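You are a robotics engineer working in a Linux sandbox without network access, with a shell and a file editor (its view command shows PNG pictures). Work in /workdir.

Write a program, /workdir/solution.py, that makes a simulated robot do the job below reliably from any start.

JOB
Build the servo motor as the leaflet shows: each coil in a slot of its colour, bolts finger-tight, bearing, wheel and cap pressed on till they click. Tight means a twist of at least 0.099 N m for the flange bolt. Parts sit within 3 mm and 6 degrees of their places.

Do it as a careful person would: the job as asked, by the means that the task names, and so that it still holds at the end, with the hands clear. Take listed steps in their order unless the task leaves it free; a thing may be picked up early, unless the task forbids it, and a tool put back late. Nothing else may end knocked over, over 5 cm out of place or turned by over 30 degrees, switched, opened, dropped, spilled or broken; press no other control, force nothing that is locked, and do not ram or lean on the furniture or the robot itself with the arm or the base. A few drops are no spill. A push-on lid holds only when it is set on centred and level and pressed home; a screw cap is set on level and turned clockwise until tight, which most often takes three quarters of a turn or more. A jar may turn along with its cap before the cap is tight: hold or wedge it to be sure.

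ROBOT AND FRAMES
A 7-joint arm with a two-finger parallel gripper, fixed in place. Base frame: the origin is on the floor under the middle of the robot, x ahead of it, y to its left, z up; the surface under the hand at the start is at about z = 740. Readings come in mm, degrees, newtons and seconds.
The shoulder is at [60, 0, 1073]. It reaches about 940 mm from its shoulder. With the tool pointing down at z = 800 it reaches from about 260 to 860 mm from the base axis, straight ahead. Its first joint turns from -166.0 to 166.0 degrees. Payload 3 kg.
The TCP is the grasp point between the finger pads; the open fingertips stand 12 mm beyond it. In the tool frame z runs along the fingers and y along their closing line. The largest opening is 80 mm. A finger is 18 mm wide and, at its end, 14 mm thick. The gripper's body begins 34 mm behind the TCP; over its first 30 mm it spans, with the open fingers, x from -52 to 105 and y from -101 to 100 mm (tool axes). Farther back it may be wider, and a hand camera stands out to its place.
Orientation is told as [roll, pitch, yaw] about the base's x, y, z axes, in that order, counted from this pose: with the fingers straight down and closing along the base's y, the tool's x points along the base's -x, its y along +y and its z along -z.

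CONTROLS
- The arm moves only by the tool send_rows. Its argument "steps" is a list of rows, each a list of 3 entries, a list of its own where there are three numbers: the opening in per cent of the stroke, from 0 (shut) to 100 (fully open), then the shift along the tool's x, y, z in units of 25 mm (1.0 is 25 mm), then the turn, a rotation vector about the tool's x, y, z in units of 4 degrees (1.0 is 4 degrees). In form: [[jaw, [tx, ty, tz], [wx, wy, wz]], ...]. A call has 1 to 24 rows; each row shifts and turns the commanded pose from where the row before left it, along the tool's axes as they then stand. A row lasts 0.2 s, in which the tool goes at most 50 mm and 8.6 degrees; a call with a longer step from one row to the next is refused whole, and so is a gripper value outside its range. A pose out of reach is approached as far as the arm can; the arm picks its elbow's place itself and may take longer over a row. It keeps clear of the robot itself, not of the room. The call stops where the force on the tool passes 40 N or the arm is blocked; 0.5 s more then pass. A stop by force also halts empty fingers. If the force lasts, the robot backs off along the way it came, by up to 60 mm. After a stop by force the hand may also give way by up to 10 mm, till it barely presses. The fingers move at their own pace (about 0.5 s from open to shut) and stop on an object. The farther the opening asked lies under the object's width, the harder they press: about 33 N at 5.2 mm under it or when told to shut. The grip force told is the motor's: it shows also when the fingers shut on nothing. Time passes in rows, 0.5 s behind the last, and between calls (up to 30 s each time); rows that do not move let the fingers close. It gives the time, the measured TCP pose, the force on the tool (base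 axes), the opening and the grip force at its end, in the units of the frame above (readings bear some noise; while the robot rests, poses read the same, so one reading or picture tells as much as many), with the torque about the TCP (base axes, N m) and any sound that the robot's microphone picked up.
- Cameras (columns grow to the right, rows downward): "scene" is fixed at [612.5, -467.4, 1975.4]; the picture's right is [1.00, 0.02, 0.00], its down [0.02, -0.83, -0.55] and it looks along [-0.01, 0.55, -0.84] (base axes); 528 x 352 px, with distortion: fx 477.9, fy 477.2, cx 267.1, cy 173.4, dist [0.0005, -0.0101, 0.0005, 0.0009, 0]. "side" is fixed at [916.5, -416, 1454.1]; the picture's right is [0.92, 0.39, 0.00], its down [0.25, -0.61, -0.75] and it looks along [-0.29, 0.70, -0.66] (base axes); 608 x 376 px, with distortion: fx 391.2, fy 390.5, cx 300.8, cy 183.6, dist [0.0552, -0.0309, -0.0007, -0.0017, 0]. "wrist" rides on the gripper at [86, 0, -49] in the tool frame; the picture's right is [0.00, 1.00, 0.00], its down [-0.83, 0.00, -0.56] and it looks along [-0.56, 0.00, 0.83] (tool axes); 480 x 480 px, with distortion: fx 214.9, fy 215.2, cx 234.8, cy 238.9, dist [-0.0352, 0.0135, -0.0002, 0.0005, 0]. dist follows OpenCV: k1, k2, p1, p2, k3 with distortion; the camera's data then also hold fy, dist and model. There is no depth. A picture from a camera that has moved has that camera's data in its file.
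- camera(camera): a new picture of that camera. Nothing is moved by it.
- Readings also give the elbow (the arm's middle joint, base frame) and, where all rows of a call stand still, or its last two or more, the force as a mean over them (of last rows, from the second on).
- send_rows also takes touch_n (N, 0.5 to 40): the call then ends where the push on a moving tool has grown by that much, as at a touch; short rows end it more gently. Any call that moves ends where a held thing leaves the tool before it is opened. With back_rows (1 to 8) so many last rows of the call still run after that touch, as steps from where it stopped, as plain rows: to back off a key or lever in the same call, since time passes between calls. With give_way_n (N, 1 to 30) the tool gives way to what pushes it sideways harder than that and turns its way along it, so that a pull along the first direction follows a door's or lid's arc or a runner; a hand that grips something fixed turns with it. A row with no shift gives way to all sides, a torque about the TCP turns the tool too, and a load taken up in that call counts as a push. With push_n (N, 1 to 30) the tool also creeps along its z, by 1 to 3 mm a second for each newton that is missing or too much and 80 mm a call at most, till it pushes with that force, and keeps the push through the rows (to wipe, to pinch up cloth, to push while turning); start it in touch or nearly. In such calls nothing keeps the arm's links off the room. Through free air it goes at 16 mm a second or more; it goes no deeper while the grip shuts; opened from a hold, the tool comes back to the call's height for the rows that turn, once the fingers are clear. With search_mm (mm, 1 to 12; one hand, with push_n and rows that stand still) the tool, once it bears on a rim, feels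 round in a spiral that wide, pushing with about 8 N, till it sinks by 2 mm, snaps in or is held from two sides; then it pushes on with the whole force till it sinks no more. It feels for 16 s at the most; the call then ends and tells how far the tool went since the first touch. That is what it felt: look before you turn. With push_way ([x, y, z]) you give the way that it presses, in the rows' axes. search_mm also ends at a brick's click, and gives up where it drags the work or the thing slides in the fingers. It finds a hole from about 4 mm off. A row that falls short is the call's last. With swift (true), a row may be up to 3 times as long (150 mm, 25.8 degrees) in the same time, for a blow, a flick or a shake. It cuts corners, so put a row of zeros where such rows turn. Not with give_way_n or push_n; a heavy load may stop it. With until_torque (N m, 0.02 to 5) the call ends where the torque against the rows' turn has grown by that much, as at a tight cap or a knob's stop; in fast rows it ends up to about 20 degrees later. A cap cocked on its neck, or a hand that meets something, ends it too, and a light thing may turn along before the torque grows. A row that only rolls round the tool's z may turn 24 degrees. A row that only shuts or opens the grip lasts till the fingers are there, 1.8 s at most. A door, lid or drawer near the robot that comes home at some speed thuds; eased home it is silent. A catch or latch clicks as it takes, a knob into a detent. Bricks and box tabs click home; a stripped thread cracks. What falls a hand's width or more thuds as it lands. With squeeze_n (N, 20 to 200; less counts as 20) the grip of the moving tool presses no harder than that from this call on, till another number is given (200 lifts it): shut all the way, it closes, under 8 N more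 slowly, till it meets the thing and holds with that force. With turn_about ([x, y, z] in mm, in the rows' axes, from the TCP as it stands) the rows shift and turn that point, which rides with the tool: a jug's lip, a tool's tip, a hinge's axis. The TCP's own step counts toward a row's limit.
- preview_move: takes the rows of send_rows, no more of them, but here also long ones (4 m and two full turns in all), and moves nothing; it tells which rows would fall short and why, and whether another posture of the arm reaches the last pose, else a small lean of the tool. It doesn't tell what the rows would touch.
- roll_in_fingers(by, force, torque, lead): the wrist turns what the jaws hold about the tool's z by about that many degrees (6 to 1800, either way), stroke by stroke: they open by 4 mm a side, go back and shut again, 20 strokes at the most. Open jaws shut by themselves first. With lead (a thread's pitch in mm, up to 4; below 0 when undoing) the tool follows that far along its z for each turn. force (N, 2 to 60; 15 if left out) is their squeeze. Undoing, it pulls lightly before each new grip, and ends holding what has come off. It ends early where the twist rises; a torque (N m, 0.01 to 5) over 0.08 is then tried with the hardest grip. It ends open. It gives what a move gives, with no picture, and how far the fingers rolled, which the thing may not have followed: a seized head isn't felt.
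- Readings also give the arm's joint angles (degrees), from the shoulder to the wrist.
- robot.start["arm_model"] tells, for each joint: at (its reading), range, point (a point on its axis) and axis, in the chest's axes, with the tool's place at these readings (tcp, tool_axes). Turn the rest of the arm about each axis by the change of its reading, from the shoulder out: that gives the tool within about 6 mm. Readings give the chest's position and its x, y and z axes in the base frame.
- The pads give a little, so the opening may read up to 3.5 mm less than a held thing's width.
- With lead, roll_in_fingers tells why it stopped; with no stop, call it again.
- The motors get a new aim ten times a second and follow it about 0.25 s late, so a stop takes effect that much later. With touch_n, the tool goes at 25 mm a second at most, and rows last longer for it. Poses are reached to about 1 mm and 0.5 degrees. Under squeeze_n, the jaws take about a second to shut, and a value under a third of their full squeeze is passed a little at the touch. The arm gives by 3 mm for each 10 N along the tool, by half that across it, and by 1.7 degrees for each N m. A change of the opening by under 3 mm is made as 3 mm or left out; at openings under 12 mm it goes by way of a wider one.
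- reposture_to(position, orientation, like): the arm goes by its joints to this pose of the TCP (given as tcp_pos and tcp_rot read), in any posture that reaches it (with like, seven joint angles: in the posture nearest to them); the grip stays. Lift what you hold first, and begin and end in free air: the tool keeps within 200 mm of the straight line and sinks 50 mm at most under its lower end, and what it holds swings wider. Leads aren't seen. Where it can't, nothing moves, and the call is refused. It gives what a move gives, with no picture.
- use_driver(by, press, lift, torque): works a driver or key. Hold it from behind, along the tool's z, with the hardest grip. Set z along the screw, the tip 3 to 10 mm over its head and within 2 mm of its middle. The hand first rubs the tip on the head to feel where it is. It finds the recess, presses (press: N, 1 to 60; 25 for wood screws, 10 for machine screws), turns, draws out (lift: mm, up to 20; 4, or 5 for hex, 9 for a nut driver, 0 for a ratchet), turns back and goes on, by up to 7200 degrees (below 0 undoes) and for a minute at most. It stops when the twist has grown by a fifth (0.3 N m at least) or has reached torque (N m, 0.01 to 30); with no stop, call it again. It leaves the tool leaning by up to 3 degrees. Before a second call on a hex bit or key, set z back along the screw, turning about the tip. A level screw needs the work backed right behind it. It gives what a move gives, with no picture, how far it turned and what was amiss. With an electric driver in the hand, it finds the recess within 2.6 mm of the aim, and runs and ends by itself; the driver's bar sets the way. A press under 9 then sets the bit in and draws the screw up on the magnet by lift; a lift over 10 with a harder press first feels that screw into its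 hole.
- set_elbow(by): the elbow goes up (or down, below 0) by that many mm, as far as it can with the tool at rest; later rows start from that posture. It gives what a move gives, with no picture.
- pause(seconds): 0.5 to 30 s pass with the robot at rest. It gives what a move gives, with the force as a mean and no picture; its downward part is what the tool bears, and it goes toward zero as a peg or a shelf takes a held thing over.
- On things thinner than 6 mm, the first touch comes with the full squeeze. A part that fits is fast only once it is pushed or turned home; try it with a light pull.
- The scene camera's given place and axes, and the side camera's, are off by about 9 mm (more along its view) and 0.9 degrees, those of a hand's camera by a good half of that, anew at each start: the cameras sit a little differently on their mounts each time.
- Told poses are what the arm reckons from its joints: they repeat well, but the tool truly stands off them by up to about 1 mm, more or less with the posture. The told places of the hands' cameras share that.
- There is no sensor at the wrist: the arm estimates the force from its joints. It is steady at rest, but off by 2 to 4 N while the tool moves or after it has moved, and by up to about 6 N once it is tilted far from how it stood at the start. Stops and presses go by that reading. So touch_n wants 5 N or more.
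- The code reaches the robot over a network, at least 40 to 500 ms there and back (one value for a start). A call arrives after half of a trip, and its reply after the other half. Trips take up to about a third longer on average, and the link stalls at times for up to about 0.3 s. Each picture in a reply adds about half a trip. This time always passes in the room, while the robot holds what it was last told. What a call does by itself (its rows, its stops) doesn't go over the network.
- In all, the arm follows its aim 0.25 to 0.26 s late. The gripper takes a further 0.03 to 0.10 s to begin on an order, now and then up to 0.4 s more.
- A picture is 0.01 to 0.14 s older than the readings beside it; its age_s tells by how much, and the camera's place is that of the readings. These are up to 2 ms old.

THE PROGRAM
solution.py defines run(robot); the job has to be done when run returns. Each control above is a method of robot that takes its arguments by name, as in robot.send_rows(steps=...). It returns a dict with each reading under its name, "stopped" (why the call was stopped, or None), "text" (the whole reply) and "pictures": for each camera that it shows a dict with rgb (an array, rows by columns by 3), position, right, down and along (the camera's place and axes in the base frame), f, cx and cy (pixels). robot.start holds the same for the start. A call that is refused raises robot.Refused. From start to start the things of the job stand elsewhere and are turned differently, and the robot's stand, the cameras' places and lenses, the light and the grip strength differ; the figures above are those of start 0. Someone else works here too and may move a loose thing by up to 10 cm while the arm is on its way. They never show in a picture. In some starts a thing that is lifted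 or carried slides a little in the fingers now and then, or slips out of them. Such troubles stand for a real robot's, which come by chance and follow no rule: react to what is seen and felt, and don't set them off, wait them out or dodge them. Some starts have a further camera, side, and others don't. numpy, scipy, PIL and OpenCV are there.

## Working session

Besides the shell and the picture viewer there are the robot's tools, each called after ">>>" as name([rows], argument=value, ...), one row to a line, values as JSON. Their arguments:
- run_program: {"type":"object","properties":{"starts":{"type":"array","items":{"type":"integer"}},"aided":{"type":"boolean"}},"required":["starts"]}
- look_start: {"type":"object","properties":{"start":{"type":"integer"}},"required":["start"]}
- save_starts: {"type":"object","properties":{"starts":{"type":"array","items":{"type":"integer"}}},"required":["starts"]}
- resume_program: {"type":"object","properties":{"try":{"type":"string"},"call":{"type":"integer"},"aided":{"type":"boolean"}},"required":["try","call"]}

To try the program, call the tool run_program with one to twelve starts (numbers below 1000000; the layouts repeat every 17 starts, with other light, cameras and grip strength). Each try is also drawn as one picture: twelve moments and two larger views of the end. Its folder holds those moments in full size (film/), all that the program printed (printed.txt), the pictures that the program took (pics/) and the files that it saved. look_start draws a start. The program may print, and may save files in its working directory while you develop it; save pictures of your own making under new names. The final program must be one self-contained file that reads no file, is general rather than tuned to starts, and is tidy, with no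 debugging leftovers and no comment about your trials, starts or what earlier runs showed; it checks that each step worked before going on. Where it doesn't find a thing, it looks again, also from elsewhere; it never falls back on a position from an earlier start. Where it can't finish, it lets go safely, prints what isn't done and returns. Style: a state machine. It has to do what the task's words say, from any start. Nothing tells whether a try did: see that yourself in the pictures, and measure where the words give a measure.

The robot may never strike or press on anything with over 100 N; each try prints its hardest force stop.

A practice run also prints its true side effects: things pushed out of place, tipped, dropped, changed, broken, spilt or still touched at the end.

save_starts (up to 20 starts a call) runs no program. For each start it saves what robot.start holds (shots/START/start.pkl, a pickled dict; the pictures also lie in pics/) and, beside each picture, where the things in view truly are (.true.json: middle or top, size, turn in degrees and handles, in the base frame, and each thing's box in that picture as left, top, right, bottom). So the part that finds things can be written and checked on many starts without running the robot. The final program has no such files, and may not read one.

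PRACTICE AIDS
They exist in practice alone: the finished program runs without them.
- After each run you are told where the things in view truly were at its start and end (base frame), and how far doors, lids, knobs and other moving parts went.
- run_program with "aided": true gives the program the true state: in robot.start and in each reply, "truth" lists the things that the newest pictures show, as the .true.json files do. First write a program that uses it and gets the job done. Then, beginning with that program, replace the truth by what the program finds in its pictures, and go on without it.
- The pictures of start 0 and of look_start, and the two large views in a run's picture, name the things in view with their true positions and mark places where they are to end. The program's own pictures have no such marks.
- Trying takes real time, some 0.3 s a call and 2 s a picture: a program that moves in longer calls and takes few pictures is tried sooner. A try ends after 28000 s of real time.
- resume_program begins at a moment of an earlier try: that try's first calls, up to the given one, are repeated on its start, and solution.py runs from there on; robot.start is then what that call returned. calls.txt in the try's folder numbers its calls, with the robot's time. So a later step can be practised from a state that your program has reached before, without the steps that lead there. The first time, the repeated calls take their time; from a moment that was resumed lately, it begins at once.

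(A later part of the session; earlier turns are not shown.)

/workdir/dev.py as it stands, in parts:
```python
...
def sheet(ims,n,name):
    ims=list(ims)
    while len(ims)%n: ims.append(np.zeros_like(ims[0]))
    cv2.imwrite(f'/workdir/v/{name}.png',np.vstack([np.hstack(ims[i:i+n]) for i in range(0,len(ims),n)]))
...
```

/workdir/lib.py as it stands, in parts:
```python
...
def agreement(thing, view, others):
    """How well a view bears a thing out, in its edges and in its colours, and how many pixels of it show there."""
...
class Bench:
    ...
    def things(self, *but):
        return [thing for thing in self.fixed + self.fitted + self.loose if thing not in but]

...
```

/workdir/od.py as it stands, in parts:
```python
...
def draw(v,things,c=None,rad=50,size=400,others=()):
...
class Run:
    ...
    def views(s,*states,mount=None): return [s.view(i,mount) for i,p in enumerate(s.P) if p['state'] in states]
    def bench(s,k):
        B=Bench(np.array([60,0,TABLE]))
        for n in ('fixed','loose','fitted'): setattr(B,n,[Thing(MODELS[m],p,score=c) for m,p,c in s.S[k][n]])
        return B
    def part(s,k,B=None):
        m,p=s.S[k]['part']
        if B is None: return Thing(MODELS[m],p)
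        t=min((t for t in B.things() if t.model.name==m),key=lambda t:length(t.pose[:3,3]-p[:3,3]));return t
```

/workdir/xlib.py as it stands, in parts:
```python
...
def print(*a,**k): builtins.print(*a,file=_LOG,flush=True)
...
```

```bash
cd /workdir && grep -v "^   pic" runs/011_start7/log.txt | sed 's/joints allow a turn[^|]*//' | awk '/\[126\]/{f=1} /\[185\]/{f=0} f' | cut -c1-190
```

```text
SEARCH [126] real1059 cpu124
   #296 t654 send3  [488.3 169.8 914.7] F [ 1.1 -0.1 -1.1] w 80.2 
   #298 t659 send18  [440.6 198.2 914.8] F [ 1.5  0.  -1.9] w 80.2 
   #300 t664 send15  [472.8  72.4 860.2] F [-0.1  0.3 -1.9] w 80.2 
   #302 t667 send10  [581.9 134.8 860.6] F [ 1.6 -0.2 -2.1] w 80.2 
   confirm bearing [ 0.1  0.9 -0.4] tilt0 0.47
   confirm wheel [ 0.9  1.4 -1. ] tilt0 0.5
   confirm bolt [0. 0. 0.] tilt85 0.22
   confirm bolt [3.8 0.1 2.6] tilt78 0.33
   rear housing[805. 222. 767.]t0s0.43 cap[525. 624. 758.]t0s0.48 rotor[426. 344. 814.]t0s0.53 bearing[652.  97. 745.]t0s0.47 wheel[658. 325. 745.]t0s0.50 bolt[698. 558. 761.]t86s0.33 bolt[6
CHOOSE [127] real1083 cpu128
INSPECT [128] busbar ring [470.3 207.9 749.8] yaw-2.1 tilt0.5 s0.71 real1083 cpu128
   #304 t674 send6  [496.9 208.  835.5] F [ 0.4  1.2 -2.3] w 80.2 
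   confirm busbar ring [-0.7  0.2 -1. ] tilt0 0.79
PREPARE [129] busbar ring [469.5 208.1 748.8] yaw-3.0 tilt0.2 s0.79 real1090 cpu128
   plan home=True w13.5 grip0.0 pick0.6/0 open30 place5.0/0 [461.9 462.4 848. ]
APPROACH [130] busbar ring [469.5 208.1 748.8] yaw-3.0 tilt0.2 s0.79 real1091 cpu129
   #306 t678 send10  [500.1 223.4 833.7] F [ 0.8 -1.  -1.3] w 50.2 
   confirm busbar ring [0.1 0.2 0.2] tilt0 0.82
GRASP [131] busbar ring [469.6 208.3 749. ] yaw2.2 tilt0.2 s0.82 real1096 cpu129
   #308 t680 send1  [500.2 223.3 833.8] F [ 0.9 -0.9 -1.2] w 30.0 
   #309 t685 send12 {'touch_n': 8.0} [500.3 224.2 759.8] F [ 0.4  0.7 -0.6] w 30.0 
   #310 t686 send1  [500.3 224.2 759.9] F [ 2.1 -0.7 -0.7] w 12.9 
   #311 t688 send5  [499.6 223.8 819.7] F [ 2.9 -0.2 -1.9] w 12.9 
   inhand [-20.6   0.6  -8. ] [ 1.  13.6 -1.4] s0.22
CARRY [132] busbar ring [473.7 199.  816.8] yaw118.3 tilt13.6 s0.82 real1108 cpu129
PUT_BACK [133] busbar ring [473.7 199.  816.8] yaw118.3 tilt13.6 s0.82 real1108 cpu129
  TROUBLE ['           ~^^^', '  File "solution.py", line 1719, in put_back']
RECOVER [134] busbar ring [473.7 199.  816.8] yaw118.3 tilt13.6 s0.82 real1108 cpu129
   #313 t690 send1  [499.7 223.8 819.6] F [ 3.1 -0.2 -0.7] w 25.1 
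   #314 t692 send5  [499.8 224.2 868.9] F [ 1.7 -0.6 -1.8] w 25.1 
SEARCH [135] real1112 cpu129
   #315 t694 send3  [489.9 170.8 914.9] F [ 1.5 -1.5 -0.3] w 80.2 
   #316 t696 repo  [490.1 170.9 914.9] F [ 1.7 -1.8 -0.2] w 80.2 
   #318 t701 send18  [442.  198.7 915.4] F [ 1.1  0.1 -1.7] w 80.2 
   #320 t706 send15  [473.6  73.1 859.1] F [ 2.4  0.3 -1.4] w 80.2 
   #321 t708 repo  [473.5  73.2 859. ] F [ 2.7 -2.  -1.4] w 80.2 
   #323 t711 send10  [583.6 135.3 860.2] F [ 0.5 -2.1 -0.9] w 80.2 
   confirm bearing [-0.1 -0.1 -0.2] tilt0 0.51
   confirm wheel [ 0.2 -0.  -0. ] tilt0 0.57
   confirm bolt [0. 0. 0.] tilt85 0.22
   confirm bolt [ 0.4 -0.8  0.4] tilt76 0.35
   rear housing[805. 222. 767.]t0s0.43 cap[525. 624. 758.]t0s0.48 rotor[426. 345. 812.]t0s0.41 bearing[652.  97. 745.]t0s0.51 wheel[658. 325. 745.]t0s0.57 bolt[698. 558. 761.]t86s0.33 bolt[6
CHOOSE [136] real1141 cpu134
INSPECT [137] busbar ring [467.1 208.  748.5] yaw3.8 tilt0.1 s0.64 real1141 cpu134
   #325 t718 send6  [493.8 208.  834.5] F [ 1.3 -1.6 -1.2] w 80.2 
   confirm busbar ring [-0.7 -0.2  0.2] tilt0 0.8
PREPARE [138] busbar ring [466.4 207.8 748.7] yaw7.7 tilt0.1 s0.80 real1148 cpu134
   plan home=True w13.5 grip0.0 pick0.6/0 open30 place5.0/0 [461.9 462.4 848. ]
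APPROACH [139] busbar ring [466.4 207.8 748.7] yaw7.7 tilt0.1 s0.80 real1149 cpu135
   #327 t722 send11  [497.9 220.6 833.7] F [ 0.9 -0.5 -1.3] w 50.2 
   confirm busbar ring [0.1 0.3 0.3] tilt0 0.78
GRASP [140] busbar ring [466.4 208.2 749. ] yaw10.0 tilt0.1 s0.78 real1154 cpu135
   #329 t724 send1  [497.8 220.6 833.7] F [ 0.9 -0.5 -1.2] w 30.0 
   #330 t729 send12 {'touch_n': 8.0} [497.4 221.1 759.8] F [ 1.4  0.3 -1.2] w 30.0 
   #331 t730 send1  [497.4 221.1 759.9] F [ 3.  -0.5 -2.7] w 12.9 
   #332 t732 send5  [497.6 221.1 819.3] F [ 2.   0.1 -2.4] w 12.9 
   inhand [-13.9   0.5  -3.7] [-0.1 33.1 -0.6] s0.11
CARRY [141] busbar ring [473.2 190.2 812. ] yaw113.0 tilt33.1 s0.78 real1167 cpu136
   #334 t736 send11  [484.  490.5 902.9] F [ 2.9 -0.9 -2.8] w 12.9 
   inhand [ -5.1   0.1 -15. ] [-1.1 -4.8  0.3] s0.67
PUT_BACK [142] busbar ring [462.2 459.5 901.7] yaw120.6 tilt5.4 s0.78 real1175 cpu136
  TROUBLE ['           ~^^^', '  File "solution.py", line 1719, in put_back']
RECOVER [143] busbar ring [462.2 459.5 901.7] yaw120.6 tilt5.4 s0.78 real1175 cpu136
   #336 t738 send1  [484.4 490.  902.6] F [ 3.  -1.3 -1.9] w 25.1 
   #337 t740 send5  [484.3 489.9 952.7] F [ 2.2 -0.6 -1.9] w 25.1 
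SEARCH [144] real1179 cpu136
   #338 t742 send7  [478.5 432.6 915. ] F [ 1.  -0.1 -3.5] w 80.2 
   #340 t748 send18  [429.9 459.3 914.1] F [ 1.6 -1.3 -0.7] w 80.2 
   #342 t753 send21  [526.  350.2 860.1] F [ 0.3  0.  -1.6] w 80.2 
   #344 t758 send15  [536.9 502.4 894.6] F [-1.4 -1.1 -2.9] w 80.2 
   confirm cap [-0.6  1.  -0.3] tilt0 0.45
   confirm wheel [-0.2 -3.6 -0.1] tilt0 0.44
   confirm bolt [ 0.9  1.3 -0.5] tilt86 0.52
   confirm busbar ring [-0.1  0.  -0.1] tilt10 0.82
   rear housing[805. 222. 767.]t0s0.43 cap[524. 625. 758.]t0s0.45 rotor[425. 345. 812.]t0s0.41 bearing[652.  97. 745.]t0s0.51 wheel[658. 322. 745.]t0s0.44 bolt[699. 559. 760.]t86s0.52 bolt[6
CHOOSE [145] real1207 cpu142
INSPECT [146] busbar ring [343.1 530.9 755.5] yaw25.0 tilt10.1 s0.82 real1207 cpu142
   #346 t766 send8  [339.5 531.2 845. ] F [ 1.6 -0.2 -1. ] w 80.2 
   #348 t773 send24  [319.4 532.1 840.8] F [ 0.4 -0.8 -2.2] w 80.2 
   #349 t774 send2  [318.3 532.4 841. ] F [ 1.4 -0.6 -0.7] w 80.2 
   #350 t776 repo  [318.5 532.  841. ] F [-1.4 -2.  -1.8] w 80.2 
   #351 t778 repo  [318.7 532.6 841.5] F [ 1.3 -1.  -1.9] w 80.2 
   confirm busbar ring [-1.2 -0.1  1.1] tilt10 0.72
PREPARE [147] busbar ring [342.  530.8 756.6] yaw19.8 tilt9.8 s0.72 real1230 cpu143
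   plan home=True w13.5 grip4.0 pick1.3/20 open30 place4.2/30 [461.9 462.4 848. ]
APPROACH [148] busbar ring [342.  530.8 756.6] yaw19.8 tilt9.8 s0.72 real1230 cpu143
   #353 t783 send20  [301.7 521.8 839.6] F [ 1.6 -0.3 -1.5] w 50.2 
   confirm busbar ring [-0.1  0.2 -0.1] tilt170 0.7
PREPARE [149] busbar ring [341.9 531.  756.6] yaw20.6 tilt170.3 s0.70 real1237 cpu143
CHOOSE [150] busbar ring [341.9 531.  756.6] yaw20.6 tilt170.3 s0.70 real1237 cpu143
INSPECT [151] busbar ring [341.9 531.  756.6] yaw20.6 tilt170.3 s0.70 real1237 cpu143
   #355 t786 send4  [341.2 536.2 846.3] F [ 2.9  0.2 -1. ] w 80.2 
   #357 t791 send18  [316.5 531.8 842.8] F [ 0.6  0.3 -1.9] w 80.2 
   confirm busbar ring [ 0.1  0.3 -0.6] tilt170 0.74
PREPARE [152] busbar ring [342.  531.3 755.9] yaw18.3 tilt170.4 s0.74 real1249 cpu144
CHOOSE [153] busbar ring [342.  531.3 755.9] yaw18.3 tilt170.4 s0.74 real1249 cpu144
INSPECT [154] busbar ring [342.  531.3 755.9] yaw18.3 tilt170.4 s0.74 real1249 cpu144
   #359 t793 send2  [317.8 532.  841.7] F [ 0.6 -1.1 -2.2] w 80.2 
   #361 t798 send18  [339.9 536.4 845.7] F [ 1.3 -1.1 -1.3] w 80.2 
   confirm busbar ring [-0.4  0.   0.7] tilt10 0.72
PREPARE [155] busbar ring [341.6 531.3 756.6] yaw16.3 tilt9.8 s0.72 real1259 cpu144
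   plan home=True w13.5 grip4.0 pick1.3/20 open30 place4.2/30 [461.9 462.4 848. ]
APPROACH [156] busbar ring [341.6 531.3 756.6] yaw16.3 tilt9.8 s0.72 real1259 cpu144
   #363 t801 send4  [302.  523.3 840. ] F [ 2.5 -0.4  0.5] w 50.2 
   confirm busbar ring [-0.1  0.1 -0.1] tilt10 0.73
GRASP [157] busbar ring [341.5 531.4 756.4] yaw12.7 tilt9.9 s0.73 real1263 cpu144
   #365 t803 send1  [302.  523.3 839.9] F [ 2.5 -0.4  0.6] w 30.0 
   #366 t808 send12 {'touch_n': 8.0} [319.  505.4 769.3] F [ 2.  -0.1 -1.8] w 30.0 
   #367 t809 send1  [319.  505.4 769.4] F [ 1.9 -0.4 -1.8] w 12.5 
   #368 t811 send5  [319.1 504.9 829.6] F [ 2.  -0.5  0.1] w 12.5 
   inhand [ 0.3 -0.   0.4] [-0.3  0.  -0.2] s0.14
CARRY [158] busbar ring [321.6 549.4 821.2] yaw136.1 tilt10.2 s0.73 real1275 cpu145
   #370 t814 send10  [428.5 436.5 898.7] F [ 1.7 -1.  -1.4] w 12.5 
   inhand [ 5.8 -0.3 11.2] [ 0.2 17.   1.5] s0.27
   #372 t817 send5  [428.  439.7 900.7] F [ 2.2 -1.  -1.4] w 12.5 
   inhand [-3.9  0.3 12.7] [-1.5 -6.6 -0.9] s0.33
   #374 t819 send2  [428.7 442.8 914. ] F [ 1.3 -0.4 -1.4] w 12.5 
   inhand [ 0.2  0.1 -0.2] [-0.6 -0.2 -0.2] s0.33
PUT_BACK [159] busbar ring [462.8 462.1 885. ] yaw89.5 tilt0.8 s0.73 real1293 cpu145
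CARRY [160] busbar ring [462.8 462.1 885. ] yaw89.5 tilt0.8 s0.73 real1293 cpu146
   #376 t824 send15  [686.1  -7.  809.1] F [ 1.1  0.2 -2.4] w 12.5 
   inhand [19.5 -0.5 -7.4] [  3.5 -11.    1.5] s0.63
   #378 t826 send6  [690.8  -8.1 798.9] F [ 0.  -0.2 -3.2] w 12.5 
   inhand [-0.1 -0.   0. ] [ 0.2 -0.2  0.1] s0.63
   goal [723.9  -8.1 740. ] sight [0. 0. 0.]
INSERT [161] busbar ring [724.4  -7.7 781.3] yaw89.8 tilt0.3 s0.73 real1308 cpu146
   #380 t829 send3  [690.   -8.8 782.8] F [ 0.6 -0.6 -3.9] w 12.5 
   #381 t830 send2  [690.5  -8.5 775.6] F [ 0.5 -1.4 -2.1] w 12.5 
   #382 t832 send7 {'touch_n': 7.0} [690.3  -9.3 763.3] F [ 1.6 -2.5 -0.6] w 12.5 
RELEASE [162] busbar ring [723.9  -8.7 745.7] yaw90.1 tilt0.3 s0.73 real1316 cpu146
   #383 t834 send1  [690.4  -9.  762. ] F [ 2.2 -2.2 -2. ] w 19.4 
   #384 t835 send4  [690.9   3.9 784. ] F [ 0.  -0.7 -2.1] w 19.4 
   #385 t837 send3  [692.1  29.6 826.1] F [ 0.2 -0.7 -1.4] w 56.6 
INSPECT [163] busbar ring [723.9  -8.7 745.7] yaw90.1 tilt0.3 s0.73 real1322 cpu146
   #386 t839 send7  [726.4  -3.8 835.5] F [ 1.8 -0.8 -1.2] w 80.2 
   confirm busbar ring [ 0.1 -0.9  1.9] tilt0 0.65
PREPARE [164] busbar ring [724.   -9.6 747.6] yaw87.5 tilt0.0 s0.65 real1326 cpu146
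   plan home=True w13.5 grip0.0 pick0.5/0 open30 place5.0/0 [461.9 462.4 848. ]
APPROACH [165] busbar ring [724.   -9.6 747.6] yaw87.5 tilt0.0 s0.65 real1327 cpu147
   #388 t845 send18  [694.6 -25.2 832.6] F [ 2.2 -0.4 -2.4] w 50.2 
   confirm busbar ring [-0.3 -0.9  2.5] tilt1 0.61
GRASP [166] busbar ring [723.7 -10.5 750.1] yaw86.3 tilt0.5 s0.61 real1334 cpu147
   #390 t847 send1  [694.6 -25.1 832.5] F [ 2.2 -0.3 -2.4] w 30.0 
   #391 t851 send12 {'touch_n': 8.0} [694.4 -25.1 760.4] F [ 1.5  0.4 -1.9] w 30.0 
   #392 t853 send1  [694.3 -25.1 760.4] F [ 1.   0.  -1.8] w 12.9 
   #393 t854 send5  [693.7 -24.3 820.6] F [ 0.2 -2.  -1.3] w 12.9 
   inhand [16.4  0.6  2.4] [-0.  -1.5  0.1] s0.54
CARRY [167] busbar ring [724.8  -9.8 808. ] yaw-62.8 tilt1.7 s0.61 real1345 cpu148
   #395 t859 send15  [468.1 427.9 896.9] F [ 0.8 -2.4 -0.6] w 12.9 
   inhand [ 0.2 -0.1 -0.3] [ 0.6 -0.3  0. ] s0.52
   goal [461.9 462.4 848. ] sight [ 0.2  0.2 -0. ]
INSERT [168] busbar ring [460.  461.1 884.5] yaw15.2 tilt1.0 s0.61 real1354 cpu148
   #397 t861 send3  [470.2 429.4 881.3] F [ 1.2 -1.6 -1.5] w 12.9 
   #398 t862 send2  [470.5 428.7 875.4] F [ 1.6 -0.8 -1.5] w 12.9 
   #399 t865 send7 {'touch_n': 7.0} [470.1 429.7 870.5] F [ 0.9  1.6 -0.8] w 12.9 | stopped in row 6: the force on the tool changed b
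   #400 t882 send8 {'push_n': 8, 'search_mm': 3} [468.9 430.2 868.7] F [ 0.7 -3.7  6.5] w 12.9 | the tool went since the first touch: [-1.0, 0.5, 
   #401 t899 send8 {'push_n': 8, 'search_mm': 5} [469.5 433.  868.5] F [ 0.9 -1.8  6.6] w 12.9 | the tool went since the first touch: [0.6, 2.9, -
   #402 t900 send2  [468.8 432.5 868.5] F [ 0.1 -1.6  3.9] w 12.9 
   #403 t902 send2  [468.4 432.8 868.8] F [ 1.6 -0.6 -0.1] w 12.9 
RELEASE [169] busbar ring [458.3 465.5 856.6] yaw20.4 tilt0.4 s0.61 real1442 cpu148
   #404 t903 send1  [468.3 432.9 868.8] F [ 0.3 -0.3 -0.6] w 19.0 
   #405 t904 send4  [469.2 432.9 894.1] F [ 0.8  1.  -2.4] w 19.0 
   #406 t906 send3  [470.7 433.1 943.7] F [ 2.7 -2.7 -0.8] w 56.2 
CHECK [170] busbar ring [456.9 465.2 857. ] yaw20.8 tilt0.2 s0.61 real1447 cpu148
   checked [461.6 462.6 855. ] tilt0.2 yaw14.9 s0.20
CHOOSE [171] busbar ring [461.6 462.6 855. ] yaw14.9 tilt0.2 s0.20 real1448 cpu148
INSPECT [172] rotor [424.8 344.6 811.9] yaw89.2 tilt0.2 s0.41 real1448 cpu148
   #408 t908 send4  [422.1 343.9 927.1] F [ 1.   2.1 -0.2] w 80.2 
   confirm rotor [ 2.   1.  -1.5] tilt0 0.68
PREPARE [173] rotor [426.8 345.6 810.3] yaw82.5 tilt0.0 s0.68 real1451 cpu148
   plan home=True w12 grip0.0 pick0.6/0 open28 place1.6/0 [461.9 462.4 756. ]
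APPROACH [174] rotor [426.8 345.6 810.3] yaw82.5 tilt0.0 s0.68 real1452 cpu149
   #410 t913 send11  [427.1 345.4 936. ] F [ 0.7 -1.2  0. ] w 50.2 
   confirm rotor [-0.7 -0.8  1.4] tilt0 0.54
GRASP [175] rotor [426.2 344.7 811.7] yaw82.9 tilt0.0 s0.54 real1459 cpu149
   #412 t915 send1  [427.2 345.4 936. ] F [ 0.8 -1.2  0. ] w 28.1 
   #413 t919 send12 {'touch_n': 8.0} [426.1 345.5 863.9] F [ 1.5 -0.8 -0.5] w 28.1 
   #414 t920 send1  [426.  345.5 864. ] F [ 2.1 -1.3 -1.1] w 11.8 
   #415 t922 send5  [425.3 345.2 923.8] F [ 1.8  0.6 -8.6] w 11.8 
   inhand [-0.6  0.1 -0.3] [ 0.1 -0.6  0. ] s0.71
CARRY [176] rotor [426.3 344.4 871.8] yaw-37.8 tilt0.8 s0.54 real1473 cpu150
   #417 t926 send7  [ 461.5  462.8 1010.2] F [ 1.5 -1.3 -7.6] w 11.8 
   inhand [-0.1  0.1  0. ] [-0. -0. -0.] s0.66
   goal [461.9 462.4 756. ] sight [-1.2 -0.1  0. ]
INSERT [177] rotor [462.3 462.9 958.2] yaw-30.0 tilt0.3 s0.54 real1479 cpu150
   #419 t928 send3  [459.6 461.8 993.6] F [ 1.3 -1.4 -7.8] w 11.8 
   #420 t929 send2  [460.7 462.5 987.3] F [ 3.1 -0.2 -7.6] w 11.8 
   #421 t934 send15 {'touch_n': 7.0} [459.5 461.3 888.4] F [ 1.  -0.4 -4.7] w 11.8 | stopped in row 11: the force on the tool changed b
   #422 t938 send8 {'push_n': 10, 'search_mm': 3} [458.6 460.6 879.9] F [ 1.  -2.1 -8.6] w 11.8 | the tool went since the first touch: [-1.0, -0.9, 
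RELEASE [178] rotor [459.3 460.2 827.9] yaw-30.0 tilt0.4 s0.54 real1502 cpu150
   #423 t939 send1  [458.7 460.8 880.2] F [ 1.3 -1.  -2.4] w 17.9 
   #424 t940 send4  [459.6 461.  904.9] F [ 3.4 -0.8 -0.3] w 17.9 
   #425 t942 send3  [459.1 460.7 954.8] F [ 1.2  0.2 -0.8] w 55.9 
CHECK [179] rotor [459.3 460.2 827.9] yaw-30.0 tilt0.4 s0.54 real1507 cpu150
   #427 t948 send24  [465.7 458.7 945.5] F [ 1.2 -0.1 -0.7] w 79.8 
   #428 t951 send10  [466.7 458.5 943. ] F [ 1.3 -0.9  0.5] w 79.8 
   #429 t953 repo  [466.  458.4 942.4] F [ 2.  -1.9 -0.3] w 79.8 
   #430 t954 repo  [466.4 458.5 942.8] F [-0.5 -1.  -1. ] w 79.8 
   checked [461.7 462.4 827.5] tilt0.5 yaw-30.1 s0.36
CHOOSE [180] rotor [461.7 462.4 827.5] yaw-30.1 tilt0.5 s0.36 real1524 cpu151
INSPECT [181] bearing [652.4  97.3 745.1] yaw33.7 tilt0.0 s0.51 real1524 cpu151
   #432 t959 send13  [640.1  98.1 813.8] F [ 1.  -0.3 -0.9] w 79.8 
   confirm bearing [-2.  -0.9 -0.2] tilt0 0.69
PREPARE [182] bearing [650.4  96.4 744.9] yaw28.5 tilt0.0 s0.69 real1530 cpu151
   plan home=True w32 grip0.0 pick0.5/0 open48 place1.5/0 [461.9 462.4 866. ]
APPROACH [183] bearing [650.4  96.4 744.9] yaw28.5 tilt0.0 s0.69 real1531 cpu152
   #434 t966 send24  [644.2  99.3 866.5] F [ 2.6 -0.6 -1. ] w 49.8 
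   #435 t968 send7  [650.1  96.9 830. ] F [ 1.7 -0.2 -2. ] w 49.8 
   #436 t970 repo  [650.1  96.4 830.5] F [ 3.   0.2 -1.5] w 49.8 
   #437 t972 repo  [650.6  96.8 829.9] F [ 0.4  0.  -0.7] w 49.8 
   confirm bearing [1.7 0.2 3.3] tilt2 0.6
GRASP [184] bearing [652.1  96.6 748.2] yaw22.2 tilt1.7 s0.60 real1546 cpu152
   #439 t973 send1  [650.5  97.1 829.8] F [ 0.4  0.  -0.7] w 49.8 
   #440 t978 send12 {'touch_n': 8.0} [651.8  96.4 757.5] F [ 0.7  0.3 -1. ] w 49.8 
   #441 t979 send1  [651.8  96.4 757.5] F [ 0.7  0.  -0.6] w 30.4 
   #442 t981 send5  [651.6  96.3 818.5] F [ 0.9 -0.7 -1.1] w 30.4 
   inhand [-1.7  0.1  1.6] [ 1.4  0.2 -0. ] s0.74
```

```bash
cd /workdir && grep -v "^   pic" runs/011_start7/log.txt | sed 's/joints allow a turn[^|]*//' | awk '/\[185\]/{f=1} /\[236\]/{f=0} f' | grep -v "repo " | cut -c1-170
```

```text
CARRY [185] bearing [653.4  95.8 807.6] yaw-31.5 tilt0.7 s0.60 real1560 cpu152
   #444 t985 send13  [458.6 461.5 936.7] F [-0.1 -1.2 -2.7] w 30.4 
   inhand [-1.   0.   0.8] [ 0.8 -1.3  0. ] s0.64
   goal [461.9 462.4 866. ] sight [-0.5 -0.4 -0. ]
INSERT [186] bearing [461.2 462.6 925. ] yaw15.1 tilt1.4 s0.60 real1568 cpu152
   #446 t987 send2  [459.4 459.8 922.3] F [2.  0.3 0.1] w 30.4 
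   #447 t988 send2  [459.5 460.7 916.9] F [ 2.4  0.6 -1.6] w 30.4 
   #448 t990 send9 {'touch_n': 7.0} [459.6 460.1 901.5] F [ 0.9 -1.  -0.5] w 30.4 | stopped in row 3: the force on the tool changed by
   #449 t993 send8 {'push_n': 30} [460.2 460.8 882.5] F [-4.1 -5.3 27.9] w 30.8 | heard: snap
   #450 t994 send2  [459.9 460.7 882.4] F [-0.9 -2.9 12.2] w 30.8 
   #451 t995 send2  [459.2 460.6 882.5] F [ 0.8 -2.1  4.3] w 30.8 
   #452 t996 send2  [459.2 460.4 882.5] F [ 1.1 -1.1 -0.3] w 30.8 
RELEASE [187] bearing [462.6 462.1 870.8] yaw15.0 tilt0.4 s0.60 real1588 cpu152
   #453 t998 send1  [459.3 460.4 882.5] F [ 1.8 -0.4 -1.6] w 37.6 
   #454 t1000 send4  [460.4 459.3 907.5] F [ 1.4 -0.3 -2.9] w 37.6 
   #455 t1001 send3  [460.8 458.  957.5] F [ 1.4  1.7 -2.5] w 55.5 
CHECK [188] bearing [461.5 461.7 870.8] yaw15.0 tilt0.3 s0.60 real1593 cpu152
   #457 t1007 send24  [451.5 454.4 939.5] F [0.8 0.3 0.7] w 79.4 
   #458 t1009 send4  [450.3 453.8 938.4] F [ 2.4  0.6 -1.5] w 79.4 
   checked [462.  462.2 872.4] tilt1.2 yaw14.9 s0.29
CHOOSE [189] bearing [462.  462.2 872.4] yaw14.9 tilt1.2 s0.29 real1610 cpu153
INSPECT [190] rear housing [805.2 222.3 767.1] yaw83.5 tilt0.0 s0.43 real1610 cpu153
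   #462 t1017 send12  [819.9 220.6 888. ] F [ 1.5 -1.4 -1.1] w 79.4 
   confirm rear housing [-0.6 -0.9  0.5] tilt0 0.54
PREPARE [191] rear housing [804.6 221.4 767.6] yaw83.5 tilt0.1 s0.54 real1615 cpu153
   plan home=True w44 grip0.4 pick0.9/10 open60 place1.1/10 [461.9 462.4 831.5]
APPROACH [192] rear housing [804.6 221.4 767.6] yaw83.5 tilt0.1 s0.54 real1616 cpu154
   #464 t1024 send24  [791.5 219.4 869. ] F [ 2.3  0.3 -0.7] w 59.7 
   #465 t1025 send1  [791.7 219.1 869.2] F [ 2.6 -0.5  0.1] w 59.7 
   confirm rear housing [0.2 0.2 0.1] tilt0 0.5
GRASP [193] rear housing [804.7 221.6 767.6] yaw83.5 tilt0.0 s0.50 real1629 cpu154
   #469 t1030 send1  [792.1 219.3 869.1] F [ 1.2  0.4 -1.4] w 59.7 
   #470 t1034 send12 {'touch_n': 8.0} [804.  221.4 795. ] F [ 2.5  0.4 -1.2] w 59.7 
   #471 t1036 send1  [804.9 220.9 795.3] F [ 2.8  1.8 -1.7] w 43.7 
   #472 t1038 send5  [804.3 220.9 855.6] F [ 0.4 -0.6 -5.4] w 43.7 
   inhand [-0.3  0.3 -1.2] [-0.1  0.4 -0.1] s0.52
CARRY [194] rear housing [804.4 221.1 829.2] yaw-6.3 tilt0.2 s0.50 real1645 cpu154
   #474 t1042 send13  [461.5 461.5 973.5] F [ 1.1 -1.5 -5.2] w 43.7 
   inhand [ 0.   0.1 -0.2] [-0.1  0.   0.1] s0.55
   goal [461.9 462.4 831.5] sight [0. 0. 0.]
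INSERT [195] rear housing [461.4 461.9 947.3] yaw45.1 tilt0.3 s0.50 real1654 cpu155
   #476 t1045 send3  [461.8 461.9 958.2] F [ 0.6  0.3 -4.2] w 43.7 
   #477 t1046 send2  [462.9 461.8 951.7] F [ 1.6 -0.7 -4.5] w 43.7 
   #478 t1049 send11 {'touch_n': 7.0} [461.8 461.7 899.2] F [ 1.6  0.1 -3.3] w 43.7 | stopped in row 6: the force on the tool changed b
   #479 t1056 send8 {'push_n': 12, 'search_mm': 3} [458.6 460.  887.4] F [ 0.9  0.6 -6. ] w 43.7 | the tool went since the first touch: [-3.4, -2.2,
   #480 t1074 send8 {'push_n': 12, 'search_mm': 5} [458.9 460.  886. ] F [-0.8  2.   2.4] w 43.7 | the tool went since the first touch: [-0.1, -0.1,
   #481 t1075 send2  [458.9 460.  886. ] F [ 0.   3.  -1.3] w 43.7 
RELEASE [196] rear housing [458.8 460.6 859.8] yaw43.7 tilt0.6 s0.50 real1748 cpu155
   #482 t1076 send1  [458.9 460.  886. ] F [-0.1 -2.  -1.3] w 49.8 
   #483 t1078 send4  [457.1 453.7 909. ] F [ 3.1 -0.1 -2.4] w 49.8 
   #484 t1080 send3  [452.  446.7 958.3] F [ 2.7  1.3 -1.3] w 55.5 
CHECK [197] rear housing [458.8 460.6 859.8] yaw43.7 tilt0.7 s0.50 real1755 cpu155
   #486 t1084 send14  [470.2 451.4 982. ] F [ 3.4  0.2 -0.7] w 79.4 
   checked [460.9 461.3 858.4] tilt0.7 yaw45.2 s0.33
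CHOOSE [198] rear housing [460.9 461.3 858.4] yaw45.2 tilt0.7 s0.33 real1765 cpu155
INSPECT [199] bolt [558.6  97.7 746.5] yaw10.2 tilt84.1 s0.33 real1765 cpu155
   #489 t1090 send11  [548.1 107.  825.3] F [ 1.8 -1.  -0.6] w 79.4 
   #491 t1094 send15  [538.5  88.8 825.9] F [ 0.5 -1.8 -1.5] w 79.4 
   confirm bolt [-0.8  0.9  0.8] tilt83 0.29
PREPARE [200] bolt [557.8  98.6 747.4] yaw3.8 tilt83.5 s0.29 real1777 cpu156
   plan home=True w8 grip1.8 pick1.5/20 open24 place5.8/63 [460.9 395.9 848. ]
APPROACH [201] bolt [557.8  98.6 747.4] yaw3.8 tilt83.5 s0.29 real1783 cpu161
   #493 t1106 send22  [524.4 101.4 828. ] F [ 3.   0.9 -1.9] w 49.8 
   confirm bolt [-0.1 -0.4  0.5] tilt83 0.3
GRASP [202] bolt [557.7  98.2 747.8] yaw2.4 tilt83.5 s0.30 real1800 cpu162
   #497 t1112 send1  [524.3 101.2 828.2] F [ 1.9 -0.4 -0.9] w 23.6 
   #498 t1116 send12 {'touch_n': 8.0} [550.7  99.  758.3] F [ 0.5 -1.5  1.1] w 23.6 
   #499 t1117 send1  [550.8  99.  758.3] F [ 0.5 -1.5  1. ] w 6.1 
   #500 t1119 send5  [550.3  98.8 818.8] F [ 2.1 -1.2 -1.8] w 6.1 
   inhand [ 0.8  0.1 -0.6] [ 0.1  1.5 -0.2] s0.53
CARRY [203] bolt [557.7  97.9 809.2] yaw-6.1 tilt85.0 s0.30 real1813 cpu162
PUT_BACK [204] bolt [557.7  97.9 809.2] yaw-6.1 tilt85.0 s0.30 real1813 cpu162
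CARRY [205] bolt [557.7  97.9 809.2] yaw-6.1 tilt85.0 s0.30 real1813 cpu162
   #502 t1121 send3  [572.2 152.3 789.3] F [ 2.4 -1.3 -0.6] w 6.1 
   inhand [ 0.4 -0.  -0.4] [ 0.   0.5 -0. ] s0.45
   goal [608.3 151.9 744. ] sight [0. 0. 0.]
INSERT [206] bolt [580.1 152.1 780.3] yaw4.1 tilt86.4 s0.30 real1818 cpu162
   #504 t1123 send3  [572.4 152.2 773.5] F [ 3.   0.1 -0.8] w 6.1 
   #505 t1125 send2  [572.3 151.4 767.5] F [ 0.9  1.2 -1.1] w 6.1 
   #506 t1127 send7 {'touch_n': 7.0} [572.7 151.8 758.3] F [ 0.9  0.2 -2.8] w 6.1 | stopped in row 7: the force on the tool changed b
RELEASE [207] bolt [580.4 151.7 749.1] yaw0.0 tilt85.4 s0.30 real1827 cpu162
   #507 t1129 send1  [572.6 151.8 758.3] F [ 0.6  0.1 -3.2] w 14.1 
   #508 t1130 send1  [572.7 151.8 758.3] F [ 0.7  0.1 -3.1] w 23.9 
   #509 t1131 send4  [564.  152.6 781.8] F [ 3.8 -0.2  0.4] w 23.9 
   #510 t1133 send3  [546.3 152.5 828.6] F [ 3.2  0.6 -2.7] w 56.2 
INSPECT [208] bolt [580.4 151.7 749.1] yaw0.0 tilt85.4 s0.30 real1834 cpu162
   #511 t1135 send4  [564.8 150.2 829.1] F [1.1 0.  0.8] w 80.2 
   #513 t1139 send15  [575.6 133.8 827.5] F [ 1.2 -0.3 -0.5] w 80.2 
   confirm bolt [-0.5  1.1 -1.5] tilt85 0.28
PREPARE [209] bolt [579.9 152.8 747.6] yaw-6.5 tilt84.9 s0.28 real1843 cpu162
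   plan home=True w8 grip1.8 pick1.4/22 open24 place5.8/63 [460.9 395.9 848. ]
APPROACH [210] bolt [579.9 152.8 747.6] yaw-6.5 tilt84.9 s0.28 real1848 cpu168
   #515 t1149 send16  [544.1 151.4 828.1] F [ 1.  -0.1 -2.3] w 50.2 
   confirm bolt [-0.8  0.1 -1.5] tilt83 0.32
GRASP [211] bolt [579.1 152.9 746.1] yaw2.3 tilt83.3 s0.32 real1859 cpu168
   #517 t1151 send1  [544.  151.3 827.4] F [-0.1  0.  -0.9] w 23.9 
   #518 t1156 send12 {'touch_n': 8.0} [572.7 152.8 756.9] F [ 1.7 -1.6 -0.3] w 23.9 
   #519 t1157 send1  [572.7 152.9 756.8] F [1.9 0.4 0.6] w 6.5 
   #520 t1159 send5  [572.7 152.1 816.8] F [ 3.5 -0.4 -2.1] w 6.5 
   inhand [-8.7 -0.5  6.1] [  0.2 -25.1  -0.3] s0.59
CARRY [212] bolt [573.  152.5 797.4] yaw2.2 tilt58.1 s0.32 real1872 cpu168
   #522 t1163 send13  [469.9 383.4 935.2] F [ 0.  -1.4 -0.5] w 6.5 
   inhand [-0.   0.2  0.3] [-0.1 -1.   0.1] s0.24
   goal [460.9 395.9 848. ] sight [-1.  0.  0.]
INSERT [213] bolt [458.4 395.3 924.5] yaw-44.8 tilt1.1 s0.32 real1883 cpu169
   #524 t1166 send3  [472.  383.8 918. ] F [ 1.  -1.3 -0.7] w 6.5 
   #525 t1167 send2  [471.1 384.3 913. ] F [ 2.3 -2.2 -4.7] w 6.5 
   #526 t1170 send8 {'touch_n': 7.0} [471.1 384.1 884.2] F [ 1.4 -1.5 -2.7] w 6.5 
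RELEASE [214] bolt [459.8 395.8 873.1] yaw-45.2 tilt0.3 s0.32 real1893 cpu169
   #527 t1171 send1  [471.3 383.7 884.1] F [ 0.6 -1.1 -2.9] w 13.7 
   #528 t1172 send1  [471.3 383.7 884. ] F [ 0.6 -1.2 -2.6] w 23.6 
   #529 t1174 send4  [482.3 374.2 904.4] F [ 1.8 -1.7 -4.2] w 23.6 
   #530 t1176 send3  [503.7 352.  944.5] F [ 1.6 -1.2 -1.7] w 55.5 
CHECK [215] bolt [459.8 395.8 873.1] yaw-45.2 tilt0.3 s0.32 real1901 cpu169
   #532 t1179 send8  [476.  396.1 956.3] F [-0.3 -1.  -1.7] w 79.4 
   checked [461.2 395.8 859.5] tilt0.7 yaw-45.0 s0.26
CHOOSE [216] bolt [461.2 395.8 859.5] yaw-45.0 tilt0.7 s0.26 real1908 cpu169
INSPECT [217] bolt [574.1 387.1 746.8] yaw107.2 tilt84.6 s0.31 real1908 cpu169
   #534 t1182 send7  [588.2 372.3 825. ] F [ 1.1 -0.9 -1.6] w 79.4 
   #536 t1185 send10  [572.7 340.9 816.1] F [ 1.7 -0.1 -1.7] w 79.4 
   confirm bolt [ 0.5 -0.4  0.5] tilt83 0.34
PREPARE [218] bolt [574.6 386.7 747.3] yaw105.1 tilt83.2 s0.34 real1918 cpu170
   plan home=False w57 grip15.4 pick0.8/10 open73 place0.6/10 [700.5  25.7 744. ]
APPROACH [219] bolt [574.6 386.7 747.3] yaw105.1 tilt83.2 s0.34 real1920 cpu172
   #538 t1191 send11  [588.1 385.2 832.6] F [ 0.9 -1.3 -1. ] w 72.6 
   confirm bolt [-0.6  0.1  0.6] tilt84 0.3
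GRASP [220] bolt [574.  386.8 747.9] yaw129.7 tilt83.8 s0.30 real1927 cpu172
   #540 t1193 send1  [588.4 385.3 832.4] F [ 1.3 -1.5 -0.1] w 72.6 
   #541 t1197 send12 {'touch_n': 8.0} [575.7 388.8 765.1] F [1.9 2.2 0.1] w 72.6 | stopped in row 12: the force on the tool changed 
  TROUBLE ['           ~^^^', '  File "solution.py", line 1669, in grasp']
RECOVER [221] bolt [574.  386.8 747.9] yaw129.7 tilt83.8 s0.30 real1933 cpu172
   #542 t1198 send1  [575.2 388.7 764. ] F [ 2.   0.5 -1.2] w 79.4 
   #543 t1200 send5  [575.4 388.  814.5] F [ 1.7 -1.6 -2.1] w 79.4 
SEARCH [222] real1937 cpu172
   #544 t1202 send4  [648.6 343.1 893.9] F [ 1.1 -0.5 -2.2] w 79.4 
   #546 t1206 send10  [574.4 300.3 894. ] F [ 0.5 -0.5 -1.1] w 79.4 
   #548 t1211 send18  [649.1 430.5 894.4] F [ 2.1 -1.7 -1.3] w 79.4 
   #550 t1217 send24  [563.1 400.2 913.3] F [ 2.9  0.8 -2.8] w 79.4 
   #551 t1219 send6  [541.8 386.8 914.8] F [ 1.9  0.9 -0.1] w 79.4 
   confirm cap [0.1 1.9 2.3] tilt6 0.78
   confirm bolt [ 1.6 -0.3 -0.6] tilt90 0.45
   cap[525. 627. 760.]t6s0.78 wheel[657. 323. 747.]t0s0.76 bolt[700. 559. 760.]t90s0.45 bolt[687. 287. 747.]t85s0.32 bolt[581. 330. 746.]t84s0.32 housing[462. 462. 788.]t
CHOOSE [223] real1969 cpu176
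INSPECT [224] bolt [580.8 330.3 746.4] yaw5.1 tilt83.8 s0.32 real1969 cpu176
   #554 t1227 send4  [585.6 329.3 825.2] F [ 0.  -0.5 -2.1] w 79.4 
   #556 t1232 send15  [575.7 312.  825.6] F [ 0.9 -0.7 -1.3] w 79.4 
   confirm bolt [ 0.3 -0.4  1.6] tilt85 0.31
PREPARE [225] bolt [581.1 329.9 748. ] yaw4.8 tilt84.6 s0.31 real1982 cpu176
   plan home=False w8 grip7.0 pick0.9/5 open24 place0.5/5 [661.7  64.5 744. ]
APPROACH [226] bolt [581.1 329.9 748. ] yaw4.8 tilt84.6 s0.31 real1984 cpu178
   #558 t1238 send15  [593.3 330.8 830.4] F [ 1.  -0.7 -2. ] w 49.8 
   confirm bolt [ 0.2  0.2 -0.2] tilt85 0.3
GRASP [227] bolt [581.2 330.2 747.9] yaw4.2 tilt84.9 s0.30 real1992 cpu179
   #560 t1240 send1  [593.3 330.8 830.5] F [ 0.9 -0.6 -2.1] w 23.6 
   #561 t1244 send12 {'touch_n': 8.0} [586.9 330.5 754.8] F [ 2.6 -0.5 -3.4] w 23.6 
   #562 t1246 send1  [587.  330.5 755. ] F [ 2.7 -0.5 -3.3] w 6.5 
   #563 t1248 send5  [586.7 330.3 814.6] F [ 1.4 -1.1 -0.8] w 6.5 
   inhand [-0.3  0.2 -0.1] [ 0.   0.1 -0.3] s0.39
CARRY [228] bolt [581.2 330.2 807.5] yaw3.8 tilt84.8 s0.30 real2005 cpu179
PUT_BACK [229] bolt [581.2 330.2 807.5] yaw3.8 tilt84.8 s0.30 real2005 cpu179
  TROUBLE ['           ~^^^', '  File "solution.py", line 1719, in put_back']
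RECOVER [230] bolt [581.2 330.2 807.5] yaw3.8 tilt84.8 s0.30 real2005 cpu179
   #565 t1250 send1  [586.7 330.3 814.5] F [ 1.5 -1.1 -0.5] w 18.2 
   #566 t1251 send5  [586.3 330.  864.4] F [ 1.7 -2.4 -2.6] w 18.2 
SEARCH [231] real2009 cpu179
   #567 t1253 send3  [549.7 330.8 914.6] F [ 1.7 -1.3 -1. ] w 80.2 
   #569 t1258 send18  [596.8 303.  915.4] F [ 0.5  0.6 -0.1] w 80.2 
   #571 t1261 send8  [581.  203.  859.7] F [ 2.2 -0.7  0.8] w 80.2 
   #573 t1266 send18  [657.2 372.6 894.3] F [ 1.5 -1.2 -3.2] w 80.2 
   confirm bolt [-2.1  1.2  0.8] tilt92 0.52
   cap[525. 627. 760.]t6s0.78 wheel[657. 324. 748.]t0s0.66 bolt[698. 560. 761.]t92s0.52 bolt[687. 288. 748.]t84s0.31 bolt[408. 421. 755.]t85s0.37 housing[462. 462. 788.]t
CHOOSE [232] real2033 cpu183
INSPECT [233] bolt [408.  420.6 755.1] yaw-50.5 tilt84.7 s0.37 real2033 cpu183
   #575 t1275 send20  [403.4 330.3 850.8] F [ 2.5  0.  -1.1] w 80.2 
   #579 t1282 send11  [351.3 393.7 874.7] F [ 0.7  0.1 -0.5] w 80.2 
   confirm bolt [0. 0. 0.] tilt85 0.08
SEARCH [234] real2056 cpu183
   #582 t1287 send8  [375.4 420.7 914.2] F [ 3.3 -0.3 -0.1] w 80.2 
   #584 t1292 send14  [408.3 334.3 894.3] F [ 3.3 -0.8 -1.1] w 80.2 
   #586 t1296 send12  [517.7 357.  859.7] F [ 0.9 -3.5 -2.2] w 80.2 
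   #588 t1299 send9  [466.4 421.2 968.3] F [ 1.8 -0.8 -2.2] w 80.2 
   confirm cap [ 0.2 -2.9 -1.7] tilt0 0.4
   cap[525. 624. 758.]t0s0.40 wheel[657. 324. 748.]t0s0.66 bolt[698. 560. 761.]t92s0.52 bolt[687. 288. 748.]t84s0.31 bolt[581. 329. 747.]t86s0.30 housing[462. 462. 788.]t
CHOOSE [235] real2081 cpu188
```

```bash
cd /workdir && cat > a.py <<'E'
from od import *
R=Run('011_start7');ims=[]
for k in (199,217):
    B=R.bench(k+1);t=R.part(k+1,B)
    for v in R.views(k):
        ims.append(draw(v,[],t.middle,42,330));ims.append(draw(v,[t],t.middle,42,330));print(agreement(t,v,B.things(t)))
for k in (202,211):
    B=R.bench(k+1);t=R.part(k+1,B)
    for v in R.views(k):
        ims.append(draw(v,[],t.middle,42,330));ims.append(draw(v,[t],t.middle,42,330));print(agreement(t,v,B.things(t)))
sheet(ims,'a',4)
E
grep -n "def sheet" -A8 dev.py; python3 a.py
```

```text
25:def sheet(ims,n,name):
26-    ims=list(ims)
27-    while len(ims)%n: ims.append(np.zeros_like(ims[0]))
28-    cv2.imwrite(f'/workdir/v/{name}.png',np.vstack([np.hstack(ims[i:i+n]) for i in range(0,len(ims),n)]))
29-def load(run,n='log.pkl'): return pickle.load(open(f'/workdir/runs/{run}/{n}','rb'))
(np.float64(0.41307578125908095), np.float64(0.8324743364006247), np.float64(990.8066829999053))
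(np.float64(0.3294244649758373), np.float64(0.693373554589046), np.float64(894.1223116545675))
(np.float64(0.3694662642479255), np.float64(0.8554898679169461), np.float64(914.0835655270951))
(np.float64(0.5253263660511248), np.float64(0.6915449673134563), np.float64(728.5694887534248))
(np.float64(0.6844818168885245), np.float64(0.7788879088222436), np.float64(1651.8956350376784))
(np.float64(0.6620246744310908), np.float64(0.8979281003005585), np.float64(1353.9633642189813))Traceback (most recent call last):
  File "/workdir/a.py", line 11, in <module>
    sheet(ims,'a',4)
    ~~~~~^^^^^^^^^^^
  File "/workdir/dev.py", line 27, in sheet
    while len(ims)%n: ims.append(np.zeros_like(ims[0]))
          ~~~~~~~~^~
TypeError: unsupported operand type(s) for %: 'int' and 'str'
```

```bash
cd /workdir && sed -i "s/sheet(ims,'a',4)/sheet(ims,4,'a')/" a.py && python3 a.py >/dev/null
```

```text
(no output)
```

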